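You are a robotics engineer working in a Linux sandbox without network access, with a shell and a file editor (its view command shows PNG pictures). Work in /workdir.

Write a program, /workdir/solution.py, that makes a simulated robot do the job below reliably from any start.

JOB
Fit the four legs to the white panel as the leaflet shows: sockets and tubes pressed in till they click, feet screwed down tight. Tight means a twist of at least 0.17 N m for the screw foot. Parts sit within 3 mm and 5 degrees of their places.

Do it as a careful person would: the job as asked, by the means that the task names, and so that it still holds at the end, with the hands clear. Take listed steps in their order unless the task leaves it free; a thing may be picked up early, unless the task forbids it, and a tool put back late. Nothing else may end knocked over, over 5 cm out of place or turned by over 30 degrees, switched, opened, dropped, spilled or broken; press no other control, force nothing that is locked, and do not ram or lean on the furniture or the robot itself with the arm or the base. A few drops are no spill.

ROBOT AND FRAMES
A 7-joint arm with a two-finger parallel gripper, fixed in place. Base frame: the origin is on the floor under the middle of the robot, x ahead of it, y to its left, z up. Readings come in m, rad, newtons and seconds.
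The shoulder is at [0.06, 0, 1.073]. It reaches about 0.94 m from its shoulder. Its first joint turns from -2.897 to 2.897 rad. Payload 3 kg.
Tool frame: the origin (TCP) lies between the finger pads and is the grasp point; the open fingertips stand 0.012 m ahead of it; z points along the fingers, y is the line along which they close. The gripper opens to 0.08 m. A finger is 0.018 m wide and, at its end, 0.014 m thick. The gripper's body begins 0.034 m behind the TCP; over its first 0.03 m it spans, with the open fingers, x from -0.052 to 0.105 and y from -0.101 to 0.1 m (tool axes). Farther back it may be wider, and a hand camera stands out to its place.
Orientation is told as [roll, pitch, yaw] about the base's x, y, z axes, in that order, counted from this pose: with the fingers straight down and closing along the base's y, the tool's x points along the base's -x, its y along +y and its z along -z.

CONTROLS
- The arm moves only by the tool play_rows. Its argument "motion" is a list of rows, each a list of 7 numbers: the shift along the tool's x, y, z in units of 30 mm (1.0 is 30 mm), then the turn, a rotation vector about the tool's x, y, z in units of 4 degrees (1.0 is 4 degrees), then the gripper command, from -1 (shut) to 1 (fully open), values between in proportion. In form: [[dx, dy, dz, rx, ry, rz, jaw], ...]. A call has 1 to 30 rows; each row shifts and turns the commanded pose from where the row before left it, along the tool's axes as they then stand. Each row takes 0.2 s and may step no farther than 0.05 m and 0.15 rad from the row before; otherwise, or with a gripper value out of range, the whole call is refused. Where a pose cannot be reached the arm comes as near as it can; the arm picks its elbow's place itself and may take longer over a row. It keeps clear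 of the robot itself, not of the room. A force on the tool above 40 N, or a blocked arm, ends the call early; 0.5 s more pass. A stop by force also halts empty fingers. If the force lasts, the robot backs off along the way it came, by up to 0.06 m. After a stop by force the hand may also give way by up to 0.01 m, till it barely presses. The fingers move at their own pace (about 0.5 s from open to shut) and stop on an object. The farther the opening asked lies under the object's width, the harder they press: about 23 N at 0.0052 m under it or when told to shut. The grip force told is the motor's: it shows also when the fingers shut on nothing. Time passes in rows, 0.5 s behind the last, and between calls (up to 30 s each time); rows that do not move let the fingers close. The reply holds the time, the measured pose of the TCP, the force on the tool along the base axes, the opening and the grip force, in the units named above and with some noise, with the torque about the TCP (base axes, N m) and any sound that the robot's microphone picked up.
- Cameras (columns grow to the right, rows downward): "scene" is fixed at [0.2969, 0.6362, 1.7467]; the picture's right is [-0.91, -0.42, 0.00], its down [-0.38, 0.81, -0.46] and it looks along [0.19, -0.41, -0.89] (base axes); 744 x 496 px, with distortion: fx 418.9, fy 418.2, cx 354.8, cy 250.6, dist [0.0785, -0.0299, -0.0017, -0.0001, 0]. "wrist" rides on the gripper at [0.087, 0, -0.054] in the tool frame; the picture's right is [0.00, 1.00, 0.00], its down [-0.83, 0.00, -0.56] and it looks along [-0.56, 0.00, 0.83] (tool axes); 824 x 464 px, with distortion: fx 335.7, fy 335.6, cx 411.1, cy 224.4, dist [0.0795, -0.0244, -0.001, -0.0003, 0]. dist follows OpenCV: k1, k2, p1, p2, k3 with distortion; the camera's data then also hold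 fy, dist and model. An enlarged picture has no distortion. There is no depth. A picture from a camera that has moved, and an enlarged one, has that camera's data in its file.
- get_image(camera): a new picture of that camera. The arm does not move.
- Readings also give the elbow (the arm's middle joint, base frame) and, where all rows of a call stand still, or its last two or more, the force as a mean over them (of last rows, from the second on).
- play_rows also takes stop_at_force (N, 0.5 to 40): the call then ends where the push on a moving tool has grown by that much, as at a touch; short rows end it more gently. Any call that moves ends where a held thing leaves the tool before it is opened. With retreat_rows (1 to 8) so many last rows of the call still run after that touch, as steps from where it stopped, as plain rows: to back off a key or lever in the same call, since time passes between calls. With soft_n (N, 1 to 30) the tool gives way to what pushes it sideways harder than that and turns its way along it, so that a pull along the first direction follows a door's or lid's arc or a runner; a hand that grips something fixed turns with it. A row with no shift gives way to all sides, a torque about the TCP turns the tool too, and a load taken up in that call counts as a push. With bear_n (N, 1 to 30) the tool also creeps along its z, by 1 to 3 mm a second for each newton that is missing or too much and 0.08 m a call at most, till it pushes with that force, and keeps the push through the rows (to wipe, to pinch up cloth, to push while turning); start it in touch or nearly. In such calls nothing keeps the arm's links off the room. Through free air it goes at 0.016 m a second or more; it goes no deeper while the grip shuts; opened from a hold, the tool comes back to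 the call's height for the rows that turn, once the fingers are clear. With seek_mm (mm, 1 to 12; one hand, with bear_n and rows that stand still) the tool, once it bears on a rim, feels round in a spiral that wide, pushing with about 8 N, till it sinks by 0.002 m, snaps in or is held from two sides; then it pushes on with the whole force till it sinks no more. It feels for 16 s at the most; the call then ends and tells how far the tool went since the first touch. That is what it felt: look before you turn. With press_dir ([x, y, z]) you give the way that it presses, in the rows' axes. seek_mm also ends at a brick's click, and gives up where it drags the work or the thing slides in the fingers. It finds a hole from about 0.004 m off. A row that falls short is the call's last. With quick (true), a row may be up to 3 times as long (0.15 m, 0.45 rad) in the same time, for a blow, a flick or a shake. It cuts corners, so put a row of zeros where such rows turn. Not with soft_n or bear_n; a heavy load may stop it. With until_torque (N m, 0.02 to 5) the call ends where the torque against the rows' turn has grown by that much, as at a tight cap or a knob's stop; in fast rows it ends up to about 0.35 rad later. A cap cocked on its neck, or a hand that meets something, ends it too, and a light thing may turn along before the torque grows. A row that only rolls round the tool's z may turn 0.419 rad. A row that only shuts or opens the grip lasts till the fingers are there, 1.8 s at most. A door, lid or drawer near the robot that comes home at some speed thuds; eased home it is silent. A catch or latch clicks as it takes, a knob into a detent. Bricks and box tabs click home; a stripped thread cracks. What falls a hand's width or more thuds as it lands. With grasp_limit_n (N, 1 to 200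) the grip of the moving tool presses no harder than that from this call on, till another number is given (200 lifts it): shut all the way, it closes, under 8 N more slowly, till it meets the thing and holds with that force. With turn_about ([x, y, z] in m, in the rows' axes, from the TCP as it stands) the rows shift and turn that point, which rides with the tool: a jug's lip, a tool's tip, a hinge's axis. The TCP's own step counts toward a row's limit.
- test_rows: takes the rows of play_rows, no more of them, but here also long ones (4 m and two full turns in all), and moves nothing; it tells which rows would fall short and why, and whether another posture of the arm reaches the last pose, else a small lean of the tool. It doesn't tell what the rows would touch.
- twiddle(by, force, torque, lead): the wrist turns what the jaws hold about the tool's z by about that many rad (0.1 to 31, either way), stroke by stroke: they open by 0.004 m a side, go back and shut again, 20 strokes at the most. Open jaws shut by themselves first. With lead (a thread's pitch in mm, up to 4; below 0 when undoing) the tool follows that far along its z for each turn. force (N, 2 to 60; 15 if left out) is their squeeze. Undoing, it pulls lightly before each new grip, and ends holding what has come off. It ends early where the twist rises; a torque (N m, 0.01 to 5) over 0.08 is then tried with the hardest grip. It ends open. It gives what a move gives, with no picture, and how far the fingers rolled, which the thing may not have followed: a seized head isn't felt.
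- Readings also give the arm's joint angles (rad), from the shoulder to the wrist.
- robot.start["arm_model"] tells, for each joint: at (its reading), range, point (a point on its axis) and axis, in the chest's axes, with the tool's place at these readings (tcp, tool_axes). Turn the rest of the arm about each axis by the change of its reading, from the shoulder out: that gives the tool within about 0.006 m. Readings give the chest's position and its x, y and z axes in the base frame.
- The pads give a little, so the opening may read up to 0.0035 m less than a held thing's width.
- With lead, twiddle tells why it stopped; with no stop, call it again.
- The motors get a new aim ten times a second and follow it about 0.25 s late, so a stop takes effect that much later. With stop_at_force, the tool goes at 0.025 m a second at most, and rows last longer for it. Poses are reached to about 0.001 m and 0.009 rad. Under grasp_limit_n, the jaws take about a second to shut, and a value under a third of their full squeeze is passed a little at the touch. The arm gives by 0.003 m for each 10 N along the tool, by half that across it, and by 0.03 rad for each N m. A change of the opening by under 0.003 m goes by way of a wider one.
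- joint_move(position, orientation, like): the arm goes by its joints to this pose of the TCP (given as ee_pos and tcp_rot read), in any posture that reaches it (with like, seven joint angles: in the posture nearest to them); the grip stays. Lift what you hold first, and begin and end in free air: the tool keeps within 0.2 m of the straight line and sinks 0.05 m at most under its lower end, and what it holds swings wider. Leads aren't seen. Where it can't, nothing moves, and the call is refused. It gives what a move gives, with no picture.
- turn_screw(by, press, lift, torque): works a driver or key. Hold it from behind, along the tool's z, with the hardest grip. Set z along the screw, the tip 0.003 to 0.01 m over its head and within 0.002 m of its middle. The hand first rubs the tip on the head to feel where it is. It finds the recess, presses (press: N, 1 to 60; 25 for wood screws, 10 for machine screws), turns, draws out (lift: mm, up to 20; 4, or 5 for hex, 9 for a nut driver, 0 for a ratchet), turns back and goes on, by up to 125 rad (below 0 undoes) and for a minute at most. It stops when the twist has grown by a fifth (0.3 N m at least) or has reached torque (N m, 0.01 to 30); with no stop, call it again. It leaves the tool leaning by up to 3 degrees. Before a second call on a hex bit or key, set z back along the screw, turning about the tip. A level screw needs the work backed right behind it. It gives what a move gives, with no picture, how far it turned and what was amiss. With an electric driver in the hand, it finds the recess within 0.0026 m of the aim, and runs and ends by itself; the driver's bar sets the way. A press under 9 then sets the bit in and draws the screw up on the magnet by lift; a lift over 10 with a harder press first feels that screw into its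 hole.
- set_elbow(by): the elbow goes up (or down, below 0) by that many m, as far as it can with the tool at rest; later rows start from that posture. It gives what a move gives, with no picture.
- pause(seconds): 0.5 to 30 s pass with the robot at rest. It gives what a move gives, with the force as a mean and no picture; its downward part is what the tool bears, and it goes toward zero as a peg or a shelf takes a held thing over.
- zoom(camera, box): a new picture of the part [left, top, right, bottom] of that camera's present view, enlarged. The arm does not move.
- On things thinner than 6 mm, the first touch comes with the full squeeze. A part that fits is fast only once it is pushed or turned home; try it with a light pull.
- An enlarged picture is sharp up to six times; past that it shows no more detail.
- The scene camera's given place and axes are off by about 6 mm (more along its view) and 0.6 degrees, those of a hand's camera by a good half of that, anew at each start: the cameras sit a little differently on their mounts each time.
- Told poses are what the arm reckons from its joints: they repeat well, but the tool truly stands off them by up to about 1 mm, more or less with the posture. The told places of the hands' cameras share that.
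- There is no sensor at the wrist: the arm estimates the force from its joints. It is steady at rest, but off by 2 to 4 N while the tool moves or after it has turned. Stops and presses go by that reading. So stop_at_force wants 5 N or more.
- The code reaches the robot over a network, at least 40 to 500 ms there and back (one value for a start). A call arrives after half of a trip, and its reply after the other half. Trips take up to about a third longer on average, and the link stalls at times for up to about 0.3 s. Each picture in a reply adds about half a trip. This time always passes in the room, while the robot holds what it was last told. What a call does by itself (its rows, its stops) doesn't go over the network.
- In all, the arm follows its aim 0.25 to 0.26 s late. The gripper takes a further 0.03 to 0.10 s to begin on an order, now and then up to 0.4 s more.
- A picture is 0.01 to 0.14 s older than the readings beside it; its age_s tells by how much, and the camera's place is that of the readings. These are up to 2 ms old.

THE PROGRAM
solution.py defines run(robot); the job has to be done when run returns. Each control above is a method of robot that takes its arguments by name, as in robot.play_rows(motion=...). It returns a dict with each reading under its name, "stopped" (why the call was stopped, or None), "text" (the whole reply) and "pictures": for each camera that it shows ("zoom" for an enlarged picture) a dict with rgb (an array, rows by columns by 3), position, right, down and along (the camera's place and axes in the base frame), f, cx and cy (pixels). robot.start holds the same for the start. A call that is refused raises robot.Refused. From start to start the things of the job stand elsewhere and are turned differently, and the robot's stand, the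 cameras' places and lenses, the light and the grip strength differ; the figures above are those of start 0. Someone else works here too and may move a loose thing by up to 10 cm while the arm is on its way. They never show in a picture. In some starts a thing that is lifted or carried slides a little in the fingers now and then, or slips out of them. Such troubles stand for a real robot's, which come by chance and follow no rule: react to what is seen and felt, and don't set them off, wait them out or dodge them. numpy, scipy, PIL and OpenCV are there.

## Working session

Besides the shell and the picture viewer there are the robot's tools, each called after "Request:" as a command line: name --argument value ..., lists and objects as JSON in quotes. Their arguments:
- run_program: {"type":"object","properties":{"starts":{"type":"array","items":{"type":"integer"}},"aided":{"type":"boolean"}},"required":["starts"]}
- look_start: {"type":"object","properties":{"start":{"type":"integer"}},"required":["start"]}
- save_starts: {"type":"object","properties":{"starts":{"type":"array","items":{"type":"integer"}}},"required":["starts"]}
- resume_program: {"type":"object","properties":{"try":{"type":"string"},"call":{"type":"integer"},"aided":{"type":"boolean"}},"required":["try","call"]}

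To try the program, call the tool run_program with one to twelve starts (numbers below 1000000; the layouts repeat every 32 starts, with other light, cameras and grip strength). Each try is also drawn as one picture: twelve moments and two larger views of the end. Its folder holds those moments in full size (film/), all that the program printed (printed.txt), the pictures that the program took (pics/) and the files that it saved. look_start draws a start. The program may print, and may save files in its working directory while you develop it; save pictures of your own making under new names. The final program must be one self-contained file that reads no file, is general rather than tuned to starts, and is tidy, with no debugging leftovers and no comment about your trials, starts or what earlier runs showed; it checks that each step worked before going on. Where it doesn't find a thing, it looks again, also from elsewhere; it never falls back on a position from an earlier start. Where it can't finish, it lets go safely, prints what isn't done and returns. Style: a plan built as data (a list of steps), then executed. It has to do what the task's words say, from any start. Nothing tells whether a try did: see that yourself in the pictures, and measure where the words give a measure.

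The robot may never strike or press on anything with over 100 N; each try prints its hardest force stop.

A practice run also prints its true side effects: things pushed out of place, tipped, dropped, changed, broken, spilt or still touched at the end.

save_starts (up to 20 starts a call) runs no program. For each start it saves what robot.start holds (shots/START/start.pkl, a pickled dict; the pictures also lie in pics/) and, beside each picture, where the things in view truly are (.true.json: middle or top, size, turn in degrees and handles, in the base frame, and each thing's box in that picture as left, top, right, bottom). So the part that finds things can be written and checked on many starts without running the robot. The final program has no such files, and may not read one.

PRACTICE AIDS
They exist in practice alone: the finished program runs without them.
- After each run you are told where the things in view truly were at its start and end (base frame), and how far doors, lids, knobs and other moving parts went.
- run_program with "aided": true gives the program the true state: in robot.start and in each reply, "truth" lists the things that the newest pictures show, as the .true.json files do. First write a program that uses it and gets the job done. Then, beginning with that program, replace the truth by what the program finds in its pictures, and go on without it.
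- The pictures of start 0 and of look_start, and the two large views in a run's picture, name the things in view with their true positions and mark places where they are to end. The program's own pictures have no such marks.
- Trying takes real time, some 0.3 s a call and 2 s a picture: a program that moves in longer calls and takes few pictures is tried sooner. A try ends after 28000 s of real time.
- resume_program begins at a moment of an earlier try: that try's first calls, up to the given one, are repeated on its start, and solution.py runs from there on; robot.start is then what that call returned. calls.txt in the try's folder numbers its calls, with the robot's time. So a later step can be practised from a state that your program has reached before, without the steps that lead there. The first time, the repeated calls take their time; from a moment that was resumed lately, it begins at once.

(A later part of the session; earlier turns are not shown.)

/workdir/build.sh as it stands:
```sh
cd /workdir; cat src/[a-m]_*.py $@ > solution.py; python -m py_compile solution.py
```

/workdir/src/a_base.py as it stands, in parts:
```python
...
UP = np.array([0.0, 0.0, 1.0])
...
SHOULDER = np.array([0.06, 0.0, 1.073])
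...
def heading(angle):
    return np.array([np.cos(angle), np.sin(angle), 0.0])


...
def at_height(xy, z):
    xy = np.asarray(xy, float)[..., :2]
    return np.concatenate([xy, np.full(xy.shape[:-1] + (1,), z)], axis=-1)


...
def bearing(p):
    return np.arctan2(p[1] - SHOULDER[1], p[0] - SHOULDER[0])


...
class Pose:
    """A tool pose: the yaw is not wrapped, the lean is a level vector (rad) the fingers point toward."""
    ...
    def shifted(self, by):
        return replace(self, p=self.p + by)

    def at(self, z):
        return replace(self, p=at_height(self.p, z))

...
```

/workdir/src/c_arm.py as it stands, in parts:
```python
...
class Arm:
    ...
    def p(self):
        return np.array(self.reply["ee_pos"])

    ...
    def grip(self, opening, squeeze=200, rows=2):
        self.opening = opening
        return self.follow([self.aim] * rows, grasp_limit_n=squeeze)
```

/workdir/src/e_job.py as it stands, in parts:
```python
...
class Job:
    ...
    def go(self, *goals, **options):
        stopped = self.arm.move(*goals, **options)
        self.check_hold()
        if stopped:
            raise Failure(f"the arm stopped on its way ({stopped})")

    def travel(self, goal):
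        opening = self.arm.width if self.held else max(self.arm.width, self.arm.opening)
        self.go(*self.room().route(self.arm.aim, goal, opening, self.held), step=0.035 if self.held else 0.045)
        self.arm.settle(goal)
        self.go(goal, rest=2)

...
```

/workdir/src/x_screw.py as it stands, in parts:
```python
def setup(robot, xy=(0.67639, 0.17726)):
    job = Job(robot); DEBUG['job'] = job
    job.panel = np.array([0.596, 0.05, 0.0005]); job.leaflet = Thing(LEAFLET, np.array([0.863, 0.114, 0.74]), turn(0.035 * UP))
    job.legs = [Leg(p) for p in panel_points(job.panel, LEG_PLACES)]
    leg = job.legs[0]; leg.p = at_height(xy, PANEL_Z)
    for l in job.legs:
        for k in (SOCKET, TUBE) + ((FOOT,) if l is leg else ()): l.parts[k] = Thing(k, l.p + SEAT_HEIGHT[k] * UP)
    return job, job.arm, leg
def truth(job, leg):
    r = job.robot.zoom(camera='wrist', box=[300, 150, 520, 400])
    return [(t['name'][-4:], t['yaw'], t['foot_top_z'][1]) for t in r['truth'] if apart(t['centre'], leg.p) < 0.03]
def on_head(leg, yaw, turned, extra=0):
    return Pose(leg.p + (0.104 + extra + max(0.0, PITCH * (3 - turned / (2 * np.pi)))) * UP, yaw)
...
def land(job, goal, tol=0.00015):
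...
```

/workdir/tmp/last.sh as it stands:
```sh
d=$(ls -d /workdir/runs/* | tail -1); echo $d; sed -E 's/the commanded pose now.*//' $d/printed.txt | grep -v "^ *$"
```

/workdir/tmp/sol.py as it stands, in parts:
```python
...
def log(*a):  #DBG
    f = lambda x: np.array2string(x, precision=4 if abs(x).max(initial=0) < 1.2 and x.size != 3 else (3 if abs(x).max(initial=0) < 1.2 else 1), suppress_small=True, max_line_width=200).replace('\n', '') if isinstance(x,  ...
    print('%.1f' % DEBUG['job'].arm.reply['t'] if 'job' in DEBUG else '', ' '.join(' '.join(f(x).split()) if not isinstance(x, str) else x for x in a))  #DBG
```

```bash
cd /workdir && ls runs | tail -20; bash tmp/last.sh; ls runs/028_start1 runs/028_start1/film; sed -E 's/the commanded pose now.*//' runs/028_start1/printed.txt | grep -v "^ *$" | sed -n 1,260p | cut -c1-220
```

```text
025_start1
026_start0
026_start6
027_start0
027_start1
027_start10
027_start11
027_start2
027_start3
027_start4
027_start5
027_start6
027_start7
027_start8
027_start9
028_start1
029_start1
030_start1
031_start1
032_start1
/workdir/runs/032_start1
401.7 centre -1.22 [-1.1 1.8] 0.7419
405.8 centre 0.35 [-1.5 -0. ] 0.6613
409.9 centre 1.92 [-0.1 -1.8] 0.6694
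414.1 centre 3.49 [0.7505 0.864 ] 0.7019
414.1 mean [-0.4772 0.197 ]
422.9   land [-0.2128 0.043 ] [0.002, 0.0, 1.082]
424.8   land [-0.0128 -0.057 ] [0.0, 0.002, 1.082]
427.1 grip [-0.313 0.143 -0.1 ] []
8707] | tcp_rot: [0.004, 0.0, 0.537] | wrist_force: [-0.8, -3.8, 2.4] | moment: [0.19, -0.47, 0.02] | width: 0.0488 | grip_force: 2.4 | joint angles: [0.045, 0.548, 0.253, 1.857, -0.185, 0.759, -0.14] | elbow: [0.2919, 0.031, 1.3008] | chest position: [0.0, -0.0001, 1.0729] | chest axes: [[1.0, 0.0, 0.0], [0.0, 1.0, 0.0], [0.0, 0.0, 1.0]] | heard: pop | fingers rolled: 0.541 | strokes: 1 | stopped: it has come off its thread and is still held
431.1 [ -0. 0. 112.7] [0.004, 0.0, 0.537] [('tube', -33.0, 0.851), ('cket', -89.0, 0.784), ('foot', -120.0, 0.876)]
runs/028_start1:
calls.txt
film
film.png
pics
printed.txt
solution.py

runs/028_start1/film:
00_0s.png
01_47s.png
02_96s.png
03_144s.png
04_223s.png
05_310s.png
06_483s.png
07_666s.png
08_834s.png
09_977s.png
10_1205s.png
11_1400s.png
0.0 == find the panel and the parts
37.7 calibrated [-0.0004 0.0017 -0.0047 -0.0033 -0.0018 0.0014] [0.596 0.05 0.001] 0.2307
37.7 stock [0.864 0.114 0.74 ] [('foot', 0.44, -0.189, 0.78), ('socket', 0.716, 0.485, 0.75), ('socket', 0.475, 0.362, 0.75), ('socket', 0.497, 0.499, 0.71), ('foot', 0.454, -0.366, 0.71), ('socket', 0.697, 0.349, 0.71),
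37.7 == press in socket 2
37.7 pick socket [0.475 0.362 0.74 ] yaw 1.097 lean [0. 0. 0.] cost 0.03032 stretch 0.4727
49.2   seen [0.718 0.361 0. ] -0.4685 0.888
52.5   seen [0.582 0.288 0. ] 0.2511 0.8916
63.9   holes [[ 0.3556 0.4088 0.1836 0.1455] [-0.1301 -0.2924 -0.2408 -0.1098]]
63.9   in hand [ 1. -0.2 28.6] [ 0.214 -0.159 -0.706] [ 0.03 0.724 -0.084] 0.6577
66.7   over [-0.4 -0.1 8.3] yaw 1.573 [-0.004 0.011 0. ]
70.6   in [-0.2 0.8 -9.4] left 0.0006002 ['snap']
73.7 == press in socket 3
73.7 pick socket [0.497 0.499 0.74 ] yaw 1.33 lean [0. 0. 0.] cost 0.03835 stretch 0.5831
81.5   seen [0.875 0.922 0. ] 0.06599 0.9516
84.8   seen [0.467 0.288 0. ] 0.3698 0.8061
97.0   holes [[ 0.0174 -0.0391 -0.0354 -0.0426] [-0.272 -0.3728 -0.2856 -0.157 ]]
97.0   in hand [-0.1 -0.3 28.9] [-0.099 -0.329 -0.522] [ 0.022 0.025 -0.035] 0.9643
99.8   over [-0.6 0.1 7.9] yaw -0.006088 [-0.002 0.003 0. ]
103.5   in [ 0.5 0.3 -9.8] left 0.0002193 ['snap']
106.4 == press in socket 1
106.4 pick socket [0.697 0.349 0.74 ] yaw -0.1176 lean [ 0. -0. 0.] cost 0.04949 stretch 0.645
111.9   seen [1.8 0.2 0. ] -0.02604 0.9274
115.3   seen [ 0.48 -0.03 0. ] -0.05555 0.9639
128.9   holes [[ 0.5674 0.4971 0.131 0.214 ] [-0.5193 -0.8671 -0.7752 -0.4415]]
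128.9   in hand [ 0.7 0.5 27.9] [ 0.645 0.526 -1.128] [-0.014 0.111 -0.034] 0.7727
131.6   over [-0.3 0.2 8.2] yaw 3.143 [0.002 0. 0. ]
135.3   in [-0.6 -0. -8.9] left 0.001131 ['snap']
138.2 == press in socket 4
138.2 pick socket [0.716 0.485 0.74 ] yaw 0.39 lean [0.185 0.076 0. ] cost 0.6993 stretch 0.699
145.8   seen [ 1.3 -0.1 0. ] -0.1052 0.8824
149.1   seen [0.982 0.403 0. ] 0.005684 0.9879
159.8   holes [[-0.186 -0.2921 -0.2685 -0.1564] [ 0.1412 0.0011 0.1128 0.2994]]
159.8   in hand [ 7. -0.4 28.6] [ 0.627 -0.383 -0.816] [-0.066 0.663 -0.364] 0.7043
162.5   over [-0.2 0.2 8.4] yaw 0.2589 [0.201 0.055 0. ]
166.5   in [ 0.5 0.2 -9.7] left 0.0002645 ['snap']
169.3 == press in tube 1
169.3 pick tube [ 0.65 -0.367 0.74 ] yaw -0.5236 lean [ 0. -0. 0.] cost 0.002652 stretch 0.608
176.0   seen [ 0.372 -0.049 0. ] 0 0.7938
179.2   seen [ 0.5 -0.059 0. ] 0 0.8099
191.7   in hand [-1.4 0.1 86.8] [-1.3 0.1 0.7] [-0.088 -0.392 -0. ] 0.9714
194.4   over [ 0.6 -0. 34.1] yaw -1.178 [-0.002 0.006 0. ]
198.4   in [-0.3 -0.5 10.1] left 0.00511 []
208.9   press -1 [-0.2 0.4 1.3] [-0.16 0.09 -0.46] []
210.2   press 0 [-0.085 0.541 0.4 ] [-0.24 0.35 -0.42] []
211.6   press 1 [0.015 0.641 0.1 ] [-0.47 0.43 1.07] []
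212.9   press 2 [-0.185 0.341 -0.9 ] [-1.1 0.6 1.4] ['snap']
214.4 == press in tube 4
214.4 pick tube [ 0.728 -0.341 0.74 ] yaw -0.5236 lean [ 0. -0. 0.] cost 0.004106 stretch 0.663
220.2   seen [ 0.955 -0.731 0. ] 0 0.8969
223.5   seen [ 0.263 -0.014 0. ] 0 0.8028
236.3   in hand [-1.7 0.3 86.7] [-0.893 0.306 0.407] [-0.202 -0.21 -0. ] 0.9533
239.1   over [-0.1 -0. 34.3] yaw -0.7848 [-0.005 0.003 0. ]
243.0   in [-0.1 -0.3 10.6] left 0.005587 []
253.5   press -1 [-0.306 -0.358 1.2 ] [-0.74 -0.43 -0.69] []
254.8   press 0 [-0.206 -0.358 0.2 ] [-0.33 -0.34 -0.16] []
256.2   press 1 [-0.206 -0.258 0. ] [-0.5 -0.2 2.2] []
257.5   press 2 [-0.206 -0.358 -0.9 ] [-0.6 -0.8 2.3] ['snap']
259.1 == press in tube 2
259.1 pick tube [ 0.641 -0.261 0.74 ] yaw -0.5236 lean [ 0. -0. 0.] cost 0.008171 stretch 0.5505
264.7   seen [ 0.78 -0.437 0. ] 0 0.8438
267.9   seen [0.324 0.073 0. ] 0 0.8298
280.5   in hand [-0.4 0.8 86.8] [-0.193 0.751 0.321] [-0.282 -0.399 0. ] 0.9714
283.0   over [ 0.2 0.3 34.5] yaw 1.964 [ 0.011 -0.005 0. ]
285.9   in [-0.5 0.5 23.1] left 0.01808 []
press in tube 2: the tube did not go in
287.4 == press in tube 2
291.1   in hand [-0.2 0.8 86.8] [ 0.159 0.017 -0.001] [-0.007 -0.134 -0. ] 0.9717
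293.6   over [ 0.1 0.7 33.8] yaw 1.964 [ 0.012 -0.007 0. ]
296.4   in [-0.3 0.7 23.3] left 0.01828 []
press in tube 2: the tube did not go in
298.0 == press in tube 2
301.7   in hand [-0.4 0.5 86.6] [-0.174 -0.315 -0.199] [ 0.016 0.098 -0. ] 0.9135
304.4   over [ 0. -0.8 34.5] yaw 1.964 [ 0.011 -0.006 0. ]
308.4   in [-0.3 -0.1 10.8] left 0.005779 []
318.9   press -1 [ 0.25 -0.316 1. ] [-0.79 -0.09 -0.15] []
320.2   press 0 [ 0.35 -0.116 0.4 ] [-1.4 -0.1 -0.1] []
321.5   press 1 [ 0.45 -0.116 0.2 ] [-1.5 -0. 1.7] []
322.8   press 2 [ 0.35 -0.216 -0.8 ] [-1.4 -0.1 2.2] ['snap']
324.4 == press in tube 3
324.4 pick tube [ 0.815 -0.154 0.74 ] yaw 0.5236 lean [0. 0. 0.] cost 0.1792 stretch 0.6835
329.9   seen [1.103 0.043 0. ] 0 0.8316
333.2   seen [0.03 0.197 0. ] 0 0.8652
344.6   in hand [-1.2 -0.8 86.8] [-1.154 -0.82 0.191] [-0.006 -0.213 -0. ] 0.8519
347.4   over [-0.5 -0.4 33.8] yaw 0.786 [-0.007 -0.001 0. ]
351.3   in [-0.2 0.1 10.4] left 0.005404 []
361.5   press -1 [-0.2 0.6 1.4] [-0.29 0.22 -0.31] []
362.9   press 0 [-0.152 0.453 0.2 ] [-0.28 0.17 -0.14] []
364.2   press 1 [-0.052 0.353 -0.1 ] [-0.7 -0.2 1.6] []
365.6   press 2 [ 0.048 0.753 -0.9 ] [-0.9 0.5 2.4] ['snap']
367.1 == put on foot 1
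367.1 pick foot [ 0.454 -0.366 0.74 ] yaw -0.7854 lean [ 0. -0. 0.] cost 0.002925 stretch 0.4603
373.3   seen [ 0.479 -0.532 0. ] 0 0.8654
376.6   seen [ 0.091 -0.014 0. ] 0 0.8367
388.9   in hand [-0.1 0.6 26.7] [-0.119 0.629 -0.363] [-0.005 0.909 -0. ] 0.9286
391.7   over [ 0. -0.3 101.3] yaw -1.178 [ 0.005 -0.012 0. ]
394.2   in [ 0.6 0.3 88.2] left 0.01117 []
397.1 == screw down foot 1
411.7   at [-0.085 0.441 0.1 ]
413.2   g3 [-0.085 0.541 0.1 ] [ 0.13 0.46 -0.06] 0.0488 []
414.5   g12 [-0.085 0.541 0.1 ] [ 0.26 0.57 -0.01] 0.0486 []
421.3   turned 4.2 [ -0.6 0. 111.2] [ 3.7 10.3 -4.7] [-0.16, 0.86, -0.24] 0.0486 ['pop'] None
423.8 reseat 0.004292 Pose(p=array([0.68445056, 0.23563215, 0.77346404]), yaw=np.float64(-0.7848332107705351), lean=array([ 0.21225185, -0.21201216, 0. ]))
437.4   press -1 [-0.7 1. 2.5] [-2.1 0.7 3. ] ['snap']
455.3   at [-0.085 -0.059 -0.095]
456.8   g3 [-0.085 0.041 0.105] [0.24 0.56 0.32] 0.0488 ['pop']
458.2   g12 [-0.085 0.041 0.105] [0.48 0.26 0.08] 0.0486 ['pop']
465.3   turned 8.4 [ -0.1 0.2 109. ] [ 0. 10.7 -5.8] [-0.35, 0.59, -0.22] 0.0486 ['pop'] None
467.6 reseat 0.004292 Pose(p=array([0.68445056, 0.23563215, 0.77346404]), yaw=np.float64(-0.7848332107705351), lean=array([ 0.21225185, -0.21201216, 0. ]))
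481.2   press -1 [-0.4 0.6 2.6] [-0.2 -0.8 3. ] ['snap']
499.1   at [-0.185 0.041 0.511]
500.8   g3 [-0.185 0.341 0.611] [-0.15 0.77 0.16] 0.0488 []
502.1   g12 [-0.185 0.541 0.611] [-0.31 0.83 -0.01] 0.0484 []
509.3   turned 12.6 [ 0. 0.6 107.4] [-1.2 9.9 -5.9] [-0.08, 0.48, -0.17] 0.0484 ['pop'] None
511.5 reseat 0.004292 Pose(p=array([0.68445056, 0.23563215, 0.77346404]), yaw=np.float64(-0.7848332107705351), lean=array([ 0.21225185, -0.21201216, 0. ]))
525.1   press -1 [-0.9 0.7 2.4] [-0.6 -0.2 2.3] []
526.4   press 0 [-0.7 0.7 2.2] [-2.5 -0.1 3.9] []
527.8   press 1 [-0.6 0.8 2.1] [-3.3 0. 6.1] []
529.1   press 2 [-0.5 0.9 1.9] [-3.4 0.1 8.2] []
530.5   press 3 [-0.4 0.8 1.7] [-3.9 0.2 10. ] []
screw down foot 1: the socket did not click
533.9 == screw down foot 1
553.1 stock [0.863 0.114 0.74 ] [('foot', 0.439, -0.189, 0.77), ('foot', 0.53, -0.195, 0.69), ('foot', 0.633, -0.475, 0.67)]
573.2   at [ 0.115 -0.059 -0.184]
574.8   g3 [ 0.115 -0.059 -0.184] [-0.01 -0.02 0.01] 0.0488 []
576.1   g12 [ 0.115 -0.059 -0.184] [ 0.09 -0.17 0.07] 0.0486 []
579.0   turned 13.52 [ -0.3 0. 106.3] [ 0.7 4. -1.7] [-0.03, 0.09, 0.27] 0.0486 [] stopped in row 8: the torque grew by the amount asked; the commanded pose is now the measured one
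581.3 == put on foot 4
581.3 pick foot [ 0.633 -0.475 0.74 ] yaw -0.7854 lean [ 0. -0. 0.] cost 0.007439 stretch 0.6637
589.6   seen [0.939 0.288 0. ] 0 0.8396
592.9   seen [ 0.194 -0.308 0. ] 0 0.8288
606.5   in hand [-0.1 -0.1 26.9] [ 0.456 -0.083 -0.239] [0.04 1.15 0. ] 0.9462
609.2   over [ -0.5 -0.1 100.9] yaw -0.7848 [ 0.013 -0.015 0. ]
611.8   in [-0.1 -0.1 88.4] left 0.01144 []
614.6 == screw down foot 4
628.4   at [-0.006 -0.058 0.2 ]
630.2   g3 [-0.006 -0.058 0.2 ] [0.09 0.01 0.17] 0.0475 []
631.5   g12 [-0.006 -0.058 0.2 ] [-0.07 -0.07 -0.01] 0.0473 []
639.4   turned 4.2 [ 0.1 0.1 110.9] [ 0.3 10.4 -5.3] [-0.54, 0.82, -0.14] 0.0473 ['pop'] None
641.7 reseat 0.004583 Pose(p=array([0.5239384 , 0.11959317, 0.77346404]), yaw=np.float64(0.7859631160243614), lean=array([0.21201216, 0.21225185, 0. ]))
657.7   press -1 [-0.8 -0.5 1.9] [-1.1 -1.1 3.4] ['snap']
672.3   at [-0.006 0.542 0.105]
674.1   g3 [0.094 0.342 0.105] [ 0.06 -0.26 0.09] 0.0477 []
675.4   g12 [0.094 0.342 0.105] [ 0.11 -0.32 -0.01] 0.0473 []
684.9   turned 8.4 [ 0.5 0.4 109.2] [-1.4 6.1 -3.6] [-0.18, 0.47, -0.09] 0.0473 [] None
695.4   at [-0.006 0.042 -0.989]
697.1   g3 [-0.006 0.042 -0.989] [-0.35 0.22 -0.11] 0.0477 []
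698.5   g12 [-0.006 0.042 -0.989] [-0.38 0.31 -0.1 ] 0.0475 []
706.8   turned 12.6 [ 0.6 -0.1 105.6] [0.8 3.4 1.8] [-0.29, 0.57, -0.06] 0.0475 ['pop'] None
709.1 reseat 0.004583 Pose(p=array([0.5239384 , 0.11959317, 0.77346404]), yaw=np.float64(0.7859631160243614), lean=array([0.21201216, 0.21225185, 0. ]))
725.4   press -1 [-0.4 -0.5 1.7] [-1.5 -1.6 3.2] ['snap']
740.2   at [-0.406 0.542 -0.184]
742.5   g3 [-0.306 0.342 -0.184] [-0.1 0.3 -0.02] 0.048 []
743.8   g12 [-0.306 0.342 -0.184] [-0.26 0.65 -0.09] 0.0475 []
750.5   turned 16.8 [ 0.3 -0.2 104.5] [ 3.8 3.9 -4.1] [-0.08, 0.93, -0.17] 0.0475 ['pop'] None
752.8 reseat 0.004583 Pose(p=array([0.5239384 , 0.11959317, 0.77346404]), yaw=np.float64(0.7859631160243614), lean=array([0.21201216, 0.21225185, 0. ]))
768.6   press -1 [-0.4 -0.7 2.3] [-0.7 -1.9 2.5] ['snap']
783.7   at [-0.306 -0.158 0.221]
785.2   g3 [-0.306 -0.058 0.221] [-0.26 0.02 0.04] 0.048 []
786.5   g12 [-0.306 -0.058 0.221] [-0.34 -0.03 -0.01] 0.0477 []
791.3   turned 18.97 [ -0. 0.5 104.5] [-0.2 4.8 -4.4] [-0.12, -0.01, -0.13] 0.0473 ['pop'] stopped in row 17: the torque grew by the amount asked; the commanded pose is now the measured one
793.5 reseat 0.004583 Pose(p=array([0.5239384 , 0.11959317, 0.77346404]), yaw=np.float64(0.7859631160243614), lean=array([0.21201216, 0.21225185, 0. ]))
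807.5   press -1 [-0.6 -0.5 2.2] [-1.1 -0.1 1.8] ['snap']
822.1   at [-0.706 0.142 0. ]
823.9   g3 [-0.706 0.142 0. ] [ 0.16 0.04 -0.09] 0.0475 []
825.2   g12 [-0.706 0.142 0. ] [ 0.08 0.07 -0.24] 0.0473 []
826.3   turned 19.04 [ -0.8 0.2 104.1] [ 1.4 0.6 -0.1] [0.06, 0.13, -0.13] 0.048 [] stopped in row 2: the torque grew by the amount asked; the commanded pose is now the measured one
828.3 == put on foot 2
828.3 pick foot [ 0.439 -0.189 0.74 ] yaw 0.5236 lean [0. 0. 0.] cost 0.07894 stretch 0.3503
836.1   seen [ 0.985 -0.136 0. ] 0 0.9238
839.5   seen [0.103 0.027 0. ] 0 0.774
850.8   in hand [-0. 0.1 26.8] [-0.023 0.144 -0.297] [-0.031 0.633 -0. ] 0.8966
853.4   over [ 0.1 -0.3 101.2] yaw 1.964 [-0.002 0.007 0. ]
856.0   in [ 0. -0.6 88.9] left 0.0119 []
858.8 == screw down foot 2
867.0   at [-0.15 -0.016 -0.1 ]
868.5   g3 [-0.15 -0.016 -0.1 ] [-0.19 -0.1 -0.02] 0.0488 []
869.9   g12 [-0.25 -0.116 -0.1 ] [-0.29 -0.34 -0.12] 0.0486 []
876.7   turned 4.2 [ -0.5 -0. 110.7] [-1.6 8.2 -0.8] [-0.62, 0.76, -0.18] 0.0486 ['pop'] None
879.0 reseat 0.004401 Pose(p=array([ 0.68458214, -0.13664831, 0.77346404]), yaw=np.float64(0.7859631160243612), lean=array([0.21201216, 0.21225185, 0. ]))
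895.2   press -1 [-0.8 -0.3 2.5] [-0.5 0.3 2.7] ['snap']
909.1   at [0.25 0.384 0.405]
910.7   g3 [0.25 0.284 0.505] [-0.02 -0.48 0.12] 0.0488 ['pop']
912.0   g12 [0.15 0.184 0.505] [ 0.01 -0.81 0.31] 0.0484 ['pop']
918.8   turned 8.4 [ -0.1 0.4 109.3] [-0.8 6.3 -6. ] [-0.2, 0.92, -0.34] 0.0484 ['pop'] None
921.0 reseat 0.004401 Pose(p=array([ 0.68458214, -0.13664831, 0.77346404]), yaw=np.float64(0.7859631160243612), lean=array([0.21201216, 0.21225185, 0. ]))
937.3   press -1 [-0.3 -0.4 2.7] [-1.1 0.5 3.3] ['snap']
951.4   at [ 0.45 0.484 -0.289]
953.1   g3 [ 0.35 0.384 -0.289] [-0.08 -0.21 -0.03] 0.0488 ['pop']
954.5   g12 [ 0.35 0.384 -0.289] [-0.03 -0.31 -0.13] 0.0486 ['pop']
961.2   turned 12.6 [ -0.4 0.3 106.7] [ 1.1 8.8 -3.6] [-0.5, 0.86, -0.24] 0.0486 ['pop'] None
963.5 reseat 0.004401 Pose(p=array([ 0.68458214, -0.13664831, 0.77346404]), yaw=np.float64(0.7859631160243612), lean=array([0.21201216, 0.21225185, 0. ]))
979.8   press -1 [-0.4 -0.5 2.4] [-2.2 -1.1 4.4] ['snap']
993.8   at [-0.15 0.584 -0.084]
995.3   g3 [-0.35 0.184 -0.084] [-0.07 -0.19 -0.29] 0.0488 ['pop']
996.7   g12 [-0.35 0.184 -0.084] [-0.01 -0.26 -0.18] 0.0486 ['pop']
1003.4   turned 16.8 [ -0.6 0.4 104.6] [-0.1 7.5 -3.3] [-0.49, 0.79, -0.23] 0.0486 ['pop'] None
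1005.7 reseat 0.004401 Pose(p=array([ 0.68458214, -0.13664831, 0.77346404]), yaw=np.float64(0.7859631160243612), lean=array([0.21201216, 0.21225185, 0. ]))
1022.1   press -1 [-0.4 -0.4 2.6] [-0.7 0.2 2.8] ['snap']
1036.1   at [-0.25 -0.016 0.121]
1037.6   g3 [-0.25 -0.116 0.021] [-0.38 -0.22 -0.02] 0.0486 []
1039.0   g12 [-0.25 -0.116 0.021] [-0.32 -0.22 0.1 ] 0.0486 []
1043.2   turned 18.89 [ -0.4 0.5 105.4] [ 1.5 5.9 -2.4] [-0.25, 0.42, -0.06] 0.0484 ['pop'] stopped in row 16: the torque grew by the amount asked; the commanded pose is now the measured one
1045.5 reseat 0.004401 Pose(p=array([ 0.68458214, -0.13664831, 0.77346404]), yaw=np.float64(0.7859631160243612), lean=array([0.21201216, 0.21225185, 0. ]))
1058.9   press -1 [-0.5 -0.7 2.2] [-0.9 -0.4 2.1] []
1060.2   press 0 [-0.4 -0.8 2.1] [-1.2 -0.1 2.9] []
1061.6   press 1 [-0.3 -0.8 2. ] [-1.9 0.3 4.4] []
1062.9   press 2 [-0.2 -0.9 1.8] [-2.1 0.6 6.3] []
1064.3   press 3 [ 0. -0.8 1.8] [-3.5 -0.6 8.6] []
1065.6   press 4 [ 0.1 -0.8 1.6] [-4.4 -0.6 10.3] []
screw down foot 2: the socket did not click
1069.1 == screw down foot 2
1087.8 stock [0.864 0.114 0.74 ] [('foot', 0.53, -0.195, 0.74)]
1103.7   at [-0.25 0.484 0.3 ]
1105.8   g3 [-0.25 0.484 0.3 ] [-0.02 -0.2 -0.13] 0.0488 []
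1107.1   g12 [-0.25 0.484 0.4 ] [ 0.17 -0.28 -0.09] 0.0486 []
1108.3   turned 18.97 [ -0.3 0.2 104.4] [ 0.7 0.9 -5.8] [-0.18, 0.02, -0.09] 0.0482 [] stopped in row 2: the torque grew by the amount asked; the commanded pose is now the measured one
1110.6 == put on foot 3
1110.6 pick foot [ 0.53 -0.195 0.74 ] yaw 1.309 lean [0. 0. 0.] cost 0.1361 stretch 0.4324
1116.1   seen [ 1.7 -0.5 0. ] 0 0.9048
1119.4   seen [0.011 0.586 0. ] 0 0.7655
1129.3   in hand [-0. -0.2 27.1] [-0.085 -0.213 0.178] [0.039 0.875 0. ] 0.9231
1132.0   over [ 0. -0.4 101. ] yaw 0.786 [0.007 0.011 0. ]
1134.5   in [-0.1 -0.2 88.5] left 0.01152 []
1137.4 == screw down foot 3
1147.1   at [-0.052 0.253 0.1 ]
1149.2   g3 [-0.052 0.253 0.1 ] [-0.01 0.09 -0.21] 0.0477 []
1150.5   g12 [-0.052 0.253 0.1 ] [-0.07 0.13 -0.26] 0.0475 []
1157.2   turned 4.2 [ -0.3 0.8 110.9] [ 2.1 7. -1.7] [-0.36, 0.84, -0.34] 0.0475 ['pop'] None
1159.5 reseat 0.004524 Pose(p=array([ 0.45778743, -0.0865849 , 0.77346404]), yaw=np.float64(-0.7848332107705351), lean=array([ 0.21225185, -0.21201216, 0. ]))
1173.8   press -1 [-0.5 0.9 1.9] [-2.8 0.7 4.4] ['snap']
1189.9   at [-0.152 0.553 0.105]
1191.7   g3 [-0.152 0.553 0.105] [-0.02 0.03 -0.16] 0.0477 []
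1193.0   g12 [-0.152 0.553 0.105] [-0.14 0.09 -0.22] 0.0473 []
1199.8   turned 8.4 [ -0.2 0.4 109.1] [ 2. 11.1 -2. ] [-0.58, 0.81, -0.29] 0.0473 ['pop'] None
1202.1 reseat 0.004524 Pose(p=array([ 0.45778743, -0.0865849 , 0.77346404]), yaw=np.float64(-0.7848332107705351), lean=array([ 0.21225185, -0.21201216, 0. ]))
1216.6   press -1 [-0.7 0.8 1.9] [-3.3 0.9 4.3] ['snap']
1232.8   at [0.048 0.253 0.211]
1234.5   g3 [0.048 0.353 0.211] [-0.02 -0.05 0.04] 0.0475 []
1235.9   g12 [0.048 0.353 0.211] [-0.1 -0.15 0. ] 0.0473 []
1242.7   turned 12.6 [ -0.3 0.8 107. ] [-0.7 11.1 -2.2] [-0.45, 0.7, -0.21] 0.0473 ['pop'] None
1245.1 reseat 0.004524 Pose(p=array([ 0.45778743, -0.0865849 , 0.77346404]), yaw=np.float64(-0.7848332107705351), lean=array([ 0.21225185, -0.21201216, 0. ]))
1259.5   press -1 [-0.6 0.6 2. ] [-2.1 1.1 3.2] ['snap']
1275.7   at [-0.352 0.353 -0.184]
1277.5   g3 [-0.252 0.353 -0.184] [ 0.05 -0.1 0.12] 0.0473 []
1278.8   g12 [-0.252 0.453 -0.184] [ 0. -0.15 0.2 ] 0.0473 []
1286.3   turned 16.8 [ -0.1 0.3 104.5] [-0.2 10.9 -5.4] [-0.38, 0.68, -0.22] 0.0473 ['pop'] None
1288.6 reseat 0.004524 Pose(p=array([ 0.45778743, -0.0865849 , 0.77346404]), yaw=np.float64(-0.7848332107705351), lean=array([ 0.21225185, -0.21201216, 0. ]))
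1303.1   press -1 [-0.7 0.7 2.1] [-3.4 0.6 4.8] ['snap']
1319.4   at [ 0.048 -0.247 0.221]
1321.2   g3 [ 0.148 -0.147 0.321] [ 0.38 0.73 -0.32] 0.0473 []
1322.5   g12 [ 0.148 -0.047 0.321] [ 0.43 0.65 -0.23] 0.0471 []
1326.5   turned 18.89 [ -0.1 0.1 105.5] [ 1.4 8.6 -3.7] [-0.25, 0.07, 0.01] 0.0473 ['pop'] stopped in row 16: the torque grew by the amount asked; the commanded pose is now the measured one
1328.8 reseat 0.004524 Pose(p=array([ 0.45778743, -0.0865849 , 0.77346404]), yaw=np.float64(-0.7848332107705351), lean=array([ 0.21225185, -0.21201216, 0. ]))
1343.8   press -1 [-0.8 1.2 2. ] [-2.5 0.2 2.5] []
1345.1   press 0 [-0.9 0.9 1.8] [-1.6 1.7 4.3] []
1346.5   press 1 [-0.9 0.9 1.8] [-1.5 1.5 4.2] []
1347.8   press 2 [-0.6 0.8 1.5] [-3.9 2.8 8. ] []
1349.2   press 3 [-0.587 0.885 1.036] [-4.5 1.6 10.9] []
screw down foot 3: the socket did not click
1352.8 == screw down foot 3
```

View /workdir/start0/pics/000_scene.png

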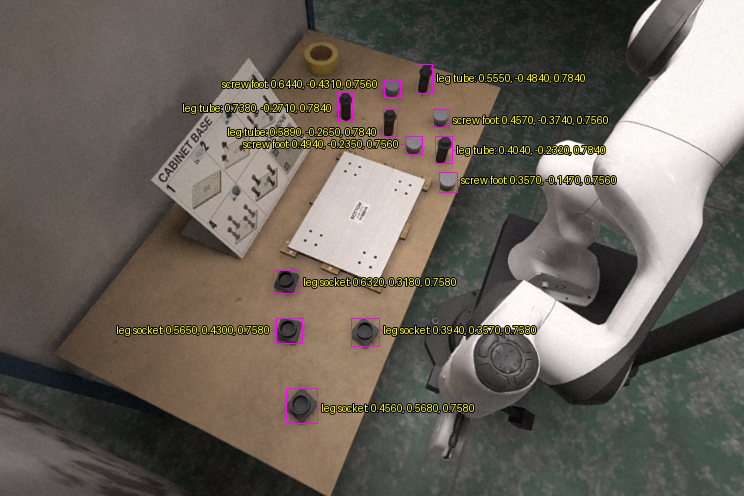

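```bash
cd /workdir && cat > tmp/e.py <<'EOF'
def run(robot):
    job, arm, leg = setup(robot, (0.6759, 0.1775))
    b = bearing(leg.p); arm.opening = 0.056
    start = on_head(leg, 0.0, 0)
    job.travel(start.at(0.906)); job.go(start, step=0.005); land(job, start)
    job.go(arm.aim, rest=3); idle = arm.force; p0 = arm.p
    def rep(s): log(s, (arm.p - p0) * 1000, arm.force - idle, arm.width, arm.sounds)
    arm.grip(0, squeeze=3, rows=5); rep('g3')
    arm.grip(0, squeeze=200, rows=5); rep('gfull')
    base = arm.aim
    for k in range(1, 9):
        job.go(base.shifted(-0.001 * k * UP), rest=3); rep('down %d' % k)
        if (arm.force - idle)[2] > 14: break
    base = arm.aim
    for k in list(range(1, 7)) + list(range(5, -7, -1)):
        job.go(base.shifted(np.array([0.0004 * k, 0, 0])), rest=3); rep('side %d' % k)
        if arm.sounds: break
    log(truth(job, leg))
    print(' ' * 3000)
EOF
bash build.sh src/x_screw.py tmp/e.py
```

```text
(no output)
```

Request:
resume_program --try "028_start1" --call 230 --aided true

```text
start 1: the program ran to its end; ended at 424 s after 17 calls; force stops 0; side effects: plinth foot2 is still touched; picture: runs/033_start1/film.png
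truly, at the start (base frame, m): leg socket middle [0.498, 0.498, 0.758], turned -14.0 degrees; leg tube middle [0.65, -0.367, 0.784], turned 4.0 degrees; screw foot middle [0.633, -0.475, 0.756], turned 21.0 degrees; leg socket middle [0.716, 0.484, 0.758], turned 97.0 degrees; leg tube middle [0.728, -0.341, 0.784], turned -26.0 degrees; screw foot middle [0.531, -0.194, 0.756], turned 174.0 degrees; leg socket middle [0.697, 0.349, 0.758], turned 83.0 degrees; leg tube middle [0.815, -0.154, 0.784], turned -96.0 degrees; screw foot middle [0.454, -0.366, 0.756], turned -66.0 degrees; leg socket middle [0.475, 0.362, 0.758], turned 152.0 degrees; leg tube middle [0.641, -0.26, 0.784], turned -145.0 degrees; screw foot middle [0.44, -0.189, 0.756], turned -14.0 degrees
truly, at the end (base frame, m): leg socket middle [0.515, -0.078, 0.766], turned -90.0 degrees; leg tube middle [0.676, 0.178, 0.807], turned -34.0 degrees; screw foot middle [0.633, -0.475, 0.756], turned 21.0 degrees; leg socket middle [0.515, 0.178, 0.766], turned 90.0 degrees; leg tube middle [0.515, 0.178, 0.807], turned -41.0 degrees; screw foot middle [0.531, -0.194, 0.756], turned 174.0 degrees; leg socket middle [0.676, 0.178, 0.766], turned -90.0 degrees; leg tube middle [0.515, -0.078, 0.807], turned -82.0 degrees; screw foot middle [0.676, 0.178, 0.86], turned -89.0 degrees; leg socket middle [0.675, -0.078, 0.766], turned 180.0 degrees; leg tube middle [0.675, -0.078, 0.807], turned -3.0 degrees; screw foot middle [0.44, -0.189, 0.756], turned -14.0 degrees; leaflet middle [0.861, 0.115, 0.873], turned -88.0 degrees; bottom panel middle [0.595, 0.05, 0.749], turned -90.0 degrees
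```

```bash
cd /workdir && bash tmp/last.sh
```

```text
/workdir/runs/033_start1
406.3   land [-0.1 0. ] [-0.002, 0.0, 0.005]
409.9 g3 [0. 0.7 0. ] [0.16 0.47 0.1 ] 0.0488 []
411.7 gfull [0. 0.7 0. ] [0.18 0.62 0.2 ] 0.0484 []
413.2 down 1 [0. 0.8 0. ] [-0.2 0.5 2.8] 0.0484 []
414.7 down 2 [0.1 0.8 0. ] [-0.6 0.5 5. ] 0.0484 []
416.3 down 3 [0.2 0.8 0. ] [-1.6 0.3 6.8] 0.0484 []
417.8 down 4 [0.3 0.9 0. ] [-2. 0. 8.6] 0.0484 []
419.4 down 5 [0.3 0.7 0. ] [-1.7 1.4 10.2] 0.0484 []
420.9 down 6 [0.7 1. 0. ] [-3.4 0.4 12.3] 0.0484 ['pop']
422.4 down 7 [0.8 0.9 0. ] [-3.3 1.9 14. ] 0.0484 ['pop']
423.9 side 1 [0.9 0.9 0. ] [-3. 2. 13.8] 0.0484 ['pop']
423.9 [('tube', -34.0, 0.851), ('cket', -90.0, 0.784), ('foot', -89.0, 0.876)]
```

```bash
cd /workdir && cat > tmp/e.py <<'EOF'
def run(robot):
    job, arm, leg = setup(robot, (0.6757, 0.1780))
    b = bearing(leg.p); arm.opening = 0.056
    start = on_head(leg, 0.0, 0)
    job.travel(start.at(0.906)); job.go(start, step=0.005); land(job, start)
    job.go(arm.aim, rest=3); idle = arm.force; p0 = start.p
    def rep(s): log(s, (arm.p - p0) * 1000, arm.force - idle, arm.reply['moment'], arm.reply['tcp_rot'], arm.width, arm.sounds)
    base = arm.aim
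    rep('idle')
    for k in [1, 2, 3, 4, 3, 2, 1, 0, 0]:
        job.go(base.shifted(np.array([0.0003 * k, 0, 0])), rest=3); rep('free %d' % k)
    arm.grip(0, squeeze=3, rows=5); rep('g3')
    arm.grip(0, squeeze=200, rows=5); rep('gfull')
    for k in list(range(1, 14)):
        job.go(base.shifted(np.array([0.0003 * k, 0, 0])), rest=3); rep('side %d' % k)
        if arm.sounds and k > 8: break
    log(truth(job, leg))
    print(' ' * 3000)
EOF
bash build.sh src/x_screw.py tmp/e.py
```

```text
(no output)
```

Request:
resume_program --try "028_start1" --call 230 --aided true

```text
start 1: the program ran to its end; ended at 449 s after 32 calls; force stops 0; side effects: plinth foot2 is still touched; picture: runs/034_start1/film.png
truly, at the start (base frame, m): leg socket middle [0.498, 0.498, 0.758], turned -14.0 degrees; leg tube middle [0.65, -0.367, 0.784], turned 4.0 degrees; screw foot middle [0.633, -0.475, 0.756], turned 21.0 degrees; leg socket middle [0.716, 0.484, 0.758], turned 97.0 degrees; leg tube middle [0.728, -0.341, 0.784], turned -26.0 degrees; screw foot middle [0.531, -0.194, 0.756], turned 174.0 degrees; leg socket middle [0.697, 0.349, 0.758], turned 83.0 degrees; leg tube middle [0.815, -0.154, 0.784], turned -96.0 degrees; screw foot middle [0.454, -0.366, 0.756], turned -66.0 degrees; leg socket middle [0.475, 0.362, 0.758], turned 152.0 degrees; leg tube middle [0.641, -0.26, 0.784], turned -145.0 degrees; screw foot middle [0.44, -0.189, 0.756], turned -14.0 degrees
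truly, at the end (base frame, m): leg socket middle [0.515, -0.078, 0.766], turned -90.0 degrees; leg tube middle [0.677, 0.178, 0.808], turned -34.0 degrees; screw foot middle [0.633, -0.475, 0.756], turned 21.0 degrees; leg socket middle [0.515, 0.178, 0.766], turned 90.0 degrees; leg tube middle [0.515, 0.178, 0.807], turned -41.0 degrees; screw foot middle [0.531, -0.194, 0.756], turned 174.0 degrees; leg socket middle [0.676, 0.178, 0.767], turned -90.0 degrees; leg tube middle [0.515, -0.078, 0.807], turned -82.0 degrees; screw foot middle [0.677, 0.178, 0.861], turned -89.0 degrees; leg socket middle [0.675, -0.078, 0.766], turned 180.0 degrees; leg tube middle [0.675, -0.078, 0.807], turned -3.0 degrees; screw foot middle [0.44, -0.189, 0.756], turned -14.0 degrees; leaflet middle [0.861, 0.115, 0.873], turned -88.0 degrees; bottom panel middle [0.595, 0.05, 0.749], turned -90.0 degrees
```

```bash
cd /workdir && bash tmp/last.sh
```

```text
/workdir/runs/034_start1
406.4   land [-0.1 0.4] [-0.002, 0.0, -0.002]
408.4   land [0.1 0.2] [-0.002, 0.0, 0.002]
410.3   land [-0.1 -0.5] [-0.002, 0.0, 0.0]
412.2   land [-0.1 -0.4] [-0.002, 0.0, 0.002]
414.2   land [ 0. -0.2] [-0.002, 0.0, 0.0]
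416.1   land [0.6 0.6] [-0.004, 0.0, 0.005]
417.4 idle [0.6 0.5 0.1] [0. 0. 0.] [0.2, -0.45, 0.08] [-0.004, 0.0, 0.005] 0.0557 []
418.9 free 1 [0.6 0.5 0.1] [0.05 0.22 0.19] [0.16, -0.48, 0.07] [-0.004, 0.0, 0.005] 0.0557 []
420.5 free 2 [0.6 0.5 0.1] [-0.04 0.33 0.34] [0.13, -0.49, 0.07] [-0.004, 0.0, 0.005] 0.0557 []
422.0 free 3 [1.1 0. 0.3] [0.42 0.87 0.15] [0.08, -0.36, 0.04] [-0.004, 0.0, 0.005] 0.0557 []
423.5 free 4 [1.1 0. 0.3] [0.5 1.2 0.1] [0.09, -0.38, 0.03] [-0.004, 0.0, 0.005] 0.0557 []
425.1 free 3 [1.1 0.1 0.3] [0.44 1.04 0.19] [0.11, -0.39, 0.04] [-0.004, 0.0, 0.005] 0.0557 []
426.6 free 2 [0.3 0.7 0.1] [0.8 0.95 0.15] [0.09, -0.34, 0.02] [-0.004, 0.0, 0.005] 0.0557 []
428.1 free 1 [0.3 0.7 0.1] [0.77 0.89 0.34] [0.06, -0.37, 0.01] [-0.004, 0.0, 0.005] 0.0557 []
429.7 free 0 [0.3 0.7 0.1] [0.64 0.74 0.3 ] [0.09, -0.4, 0.02] [-0.004, 0.0, 0.005] 0.0557 []
431.0 free 0 [0.3 0.7 0.1] [0.57 0.63 0.26] [0.06, -0.38, 0.03] [-0.004, 0.0, 0.005] 0.0557 []
433.2 g3 [0.3 0.4 0.2] [ 0.97 -0.26 0.85] [0.1, -0.39, 0.05] [-0.003, 0.0, -0.004] 0.0488 []
434.9 gfull [0.3 0.4 0.2] [ 1.16 -0.32 0.94] [0.1, -0.35, 0.06] [-0.001, 0.0, -0.002] 0.0484 []
436.4 side 1 [0.3 0.4 0.2] [ 0.99 -0.22 0.95] [0.12, -0.4, 0.05] [-0.001, 0.0, -0.002] 0.0484 []
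438.0 side 2 [0.3 0.4 0.2] [ 0.94 -0.06 0.82] [0.11, -0.36, 0.06] [-0.001, 0.0, -0.002] 0.0484 []
439.5 side 3 [0.3 0.4 0.2] [ 0.9 -0.1 0.76] [0.12, -0.42, 0.07] [-0.001, 0.0, -0.002] 0.0484 []
441.0 side 4 [1. 0.5 0.2] [-0.49 -0.29 0.93] [0.05, -0.37, 0.04] [-0.003, 0.002, -0.004] 0.0484 ['pop']
442.6 side 5 [1. 0.5 0.2] [-0.33 -0.34 0.68] [0.08, -0.4, 0.05] [-0.003, 0.002, -0.004] 0.0484 ['pop']
444.1 side 6 [1. 0.5 0.2] [-0.35 -0.21 0.69] [0.09, -0.42, 0.06] [-0.003, 0.002, -0.004] 0.0484 ['pop']
445.6 side 7 [1.7 0.2 0.1] [-0.83 0.51 1.08] [0.15, -0.32, 0.06] [0.0, 0.004, -0.003] 0.0484 ['pop']
447.1 side 8 [1.8 0.2 0.1] [-0.53 0.53 1. ] [0.16, -0.34, 0.09] [-0.002, 0.004, -0.003] 0.0484 ['pop']
448.7 side 9 [2.9 0.6 1.3] [-1.3 0.2 1.2] [0.08, -0.27, 0.04] [-0.004, 0.005, -0.003] 0.0484 ['pop']
448.7 [('tube', -34.0, 0.853), ('cket', -90.0, 0.786), ('foot', -89.0, 0.878)]
```

```bash
cd /workdir && cat >> src/x_screw.py <<'EOF'
def loaded(arm, pose, D):
    e = np.array(arm.reply['elbow']); out = heading(bearing(pose.p))
    lev = [((pose.p - j) @ out, j[2] - pose.p[2], k) for j, k in ((SHOULDER, 4500), (e, 3500))] + [(0.088, 0.21, 2000)]
    zz = 0.0003 + sum(r * r / k for r, h, k in lev); xz = sum(r * h / k for r, h, k in lev); tz = sum(r / k for r, h, k in lev)
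    return Pose(pose.p - D * (zz * UP + xz * out), pose.yaw, pose.lean - D * tz * out)
EOF
cat > tmp/e.py <<'EOF'
def run(robot):
    job, arm, leg = setup(robot, (0.6757, 0.1780))
    b = bearing(leg.p); arm.opening = 0.022
    start = Pose(at_height(leg.p, 0.888), 0.0)
    job.travel(start.at(0.906)); job.go(start.at(0.890), step=0.005, rest=3)
    job.go(arm.aim, rest=3); idle = arm.force; p0 = start.p
    def rep(s): log(s, (arm.p - p0) * 1000, arm.force - idle, arm.reply['moment'], arm.reply['tcp_rot'], arm.width, arm.sounds)
    rep('idle')
    base = loaded(arm, start, 25); log((base.p - start.p) * 1000, base.lean)
    job.go(base, rest=4); rep('down')
    job.go(base, rest=4); rep('down')
    for k in [1, 2, 3, 4, 5, 6, 7, 8]:
        job.go(base.shifted(np.array([0, 0.0007 * k, 0])), rest=4); rep('side %d' % k)
        if arm.sounds: break
    log(truth(job, leg))
    print(' ' * 3000)
EOF
bash build.sh src/x_screw.py tmp/e.py
```

```text
(no output)
```

Request:
resume_program --try "028_start1" --call 230 --aided true

```text
start 1: the program ran to its end; ended at 411 s after 9 calls; force stops 0; side effects: plinth foot2 is still touched; picture: runs/035_start1/film.png
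truly, at the start (base frame, m): leg socket middle [0.498, 0.498, 0.758], turned -14.0 degrees; leg tube middle [0.65, -0.367, 0.784], turned 4.0 degrees; screw foot middle [0.633, -0.475, 0.756], turned 21.0 degrees; leg socket middle [0.716, 0.484, 0.758], turned 97.0 degrees; leg tube middle [0.728, -0.341, 0.784], turned -26.0 degrees; screw foot middle [0.531, -0.194, 0.756], turned 174.0 degrees; leg socket middle [0.697, 0.349, 0.758], turned 83.0 degrees; leg tube middle [0.815, -0.154, 0.784], turned -96.0 degrees; screw foot middle [0.454, -0.366, 0.756], turned -66.0 degrees; leg socket middle [0.475, 0.362, 0.758], turned 152.0 degrees; leg tube middle [0.641, -0.26, 0.784], turned -145.0 degrees; screw foot middle [0.44, -0.189, 0.756], turned -14.0 degrees
truly, at the end (base frame, m): leg socket middle [0.515, -0.078, 0.766], turned -90.0 degrees; leg tube middle [0.675, 0.178, 0.807], turned -34.0 degrees; screw foot middle [0.633, -0.475, 0.756], turned 21.0 degrees; leg socket middle [0.515, 0.178, 0.766], turned 90.0 degrees; leg tube middle [0.515, 0.178, 0.807], turned -41.0 degrees; screw foot middle [0.531, -0.194, 0.756], turned 174.0 degrees; leg socket middle [0.675, 0.178, 0.766], turned -90.0 degrees; leg tube middle [0.515, -0.078, 0.807], turned -82.0 degrees; screw foot middle [0.676, 0.178, 0.86], turned -89.0 degrees; leg socket middle [0.675, -0.078, 0.766], turned 180.0 degrees; leg tube middle [0.675, -0.078, 0.807], turned -2.0 degrees; screw foot middle [0.44, -0.189, 0.756], turned -14.0 degrees; leaflet middle [0.861, 0.115, 0.873], turned -88.0 degrees; bottom panel middle [0.595, 0.05, 0.749], turned -90.0 degrees
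```

```bash
cd /workdir && bash tmp/last.sh
```

```text
/workdir/runs/035_start1
405.8 idle [-0.2 0.1 2.2] [0. 0. 0.] [0.23, -0.28, 0.0] [-0.002, 0.0, 0.0] 0.0216 []
405.8 [ -2.1 -0.6 -11.1] [-0.007 -0.002 0. ]
407.6 down [0.2 0.1 1.1] [-1.3 0.8 20.3] [0.19, -0.27, 0.04] [0.0, -0.002, 0.0] 0.0216 []
409.1 down [0.3 0.1 1.1] [-1.1 0.8 20.3] [0.17, -0.28, 0.05] [0.0, -0.002, 0.0] 0.0216 []
410.8 side 1 [0.4 0.3 1.1] [-3.2 -0.6 20.6] [0.11, -0.37, 0.05] [-0.002, 0.0, 0.0] 0.0216 ['pop']
410.8 [('tube', -34.0, 0.851), ('cket', -90.0, 0.784), ('foot', -89.0, 0.876)]
```

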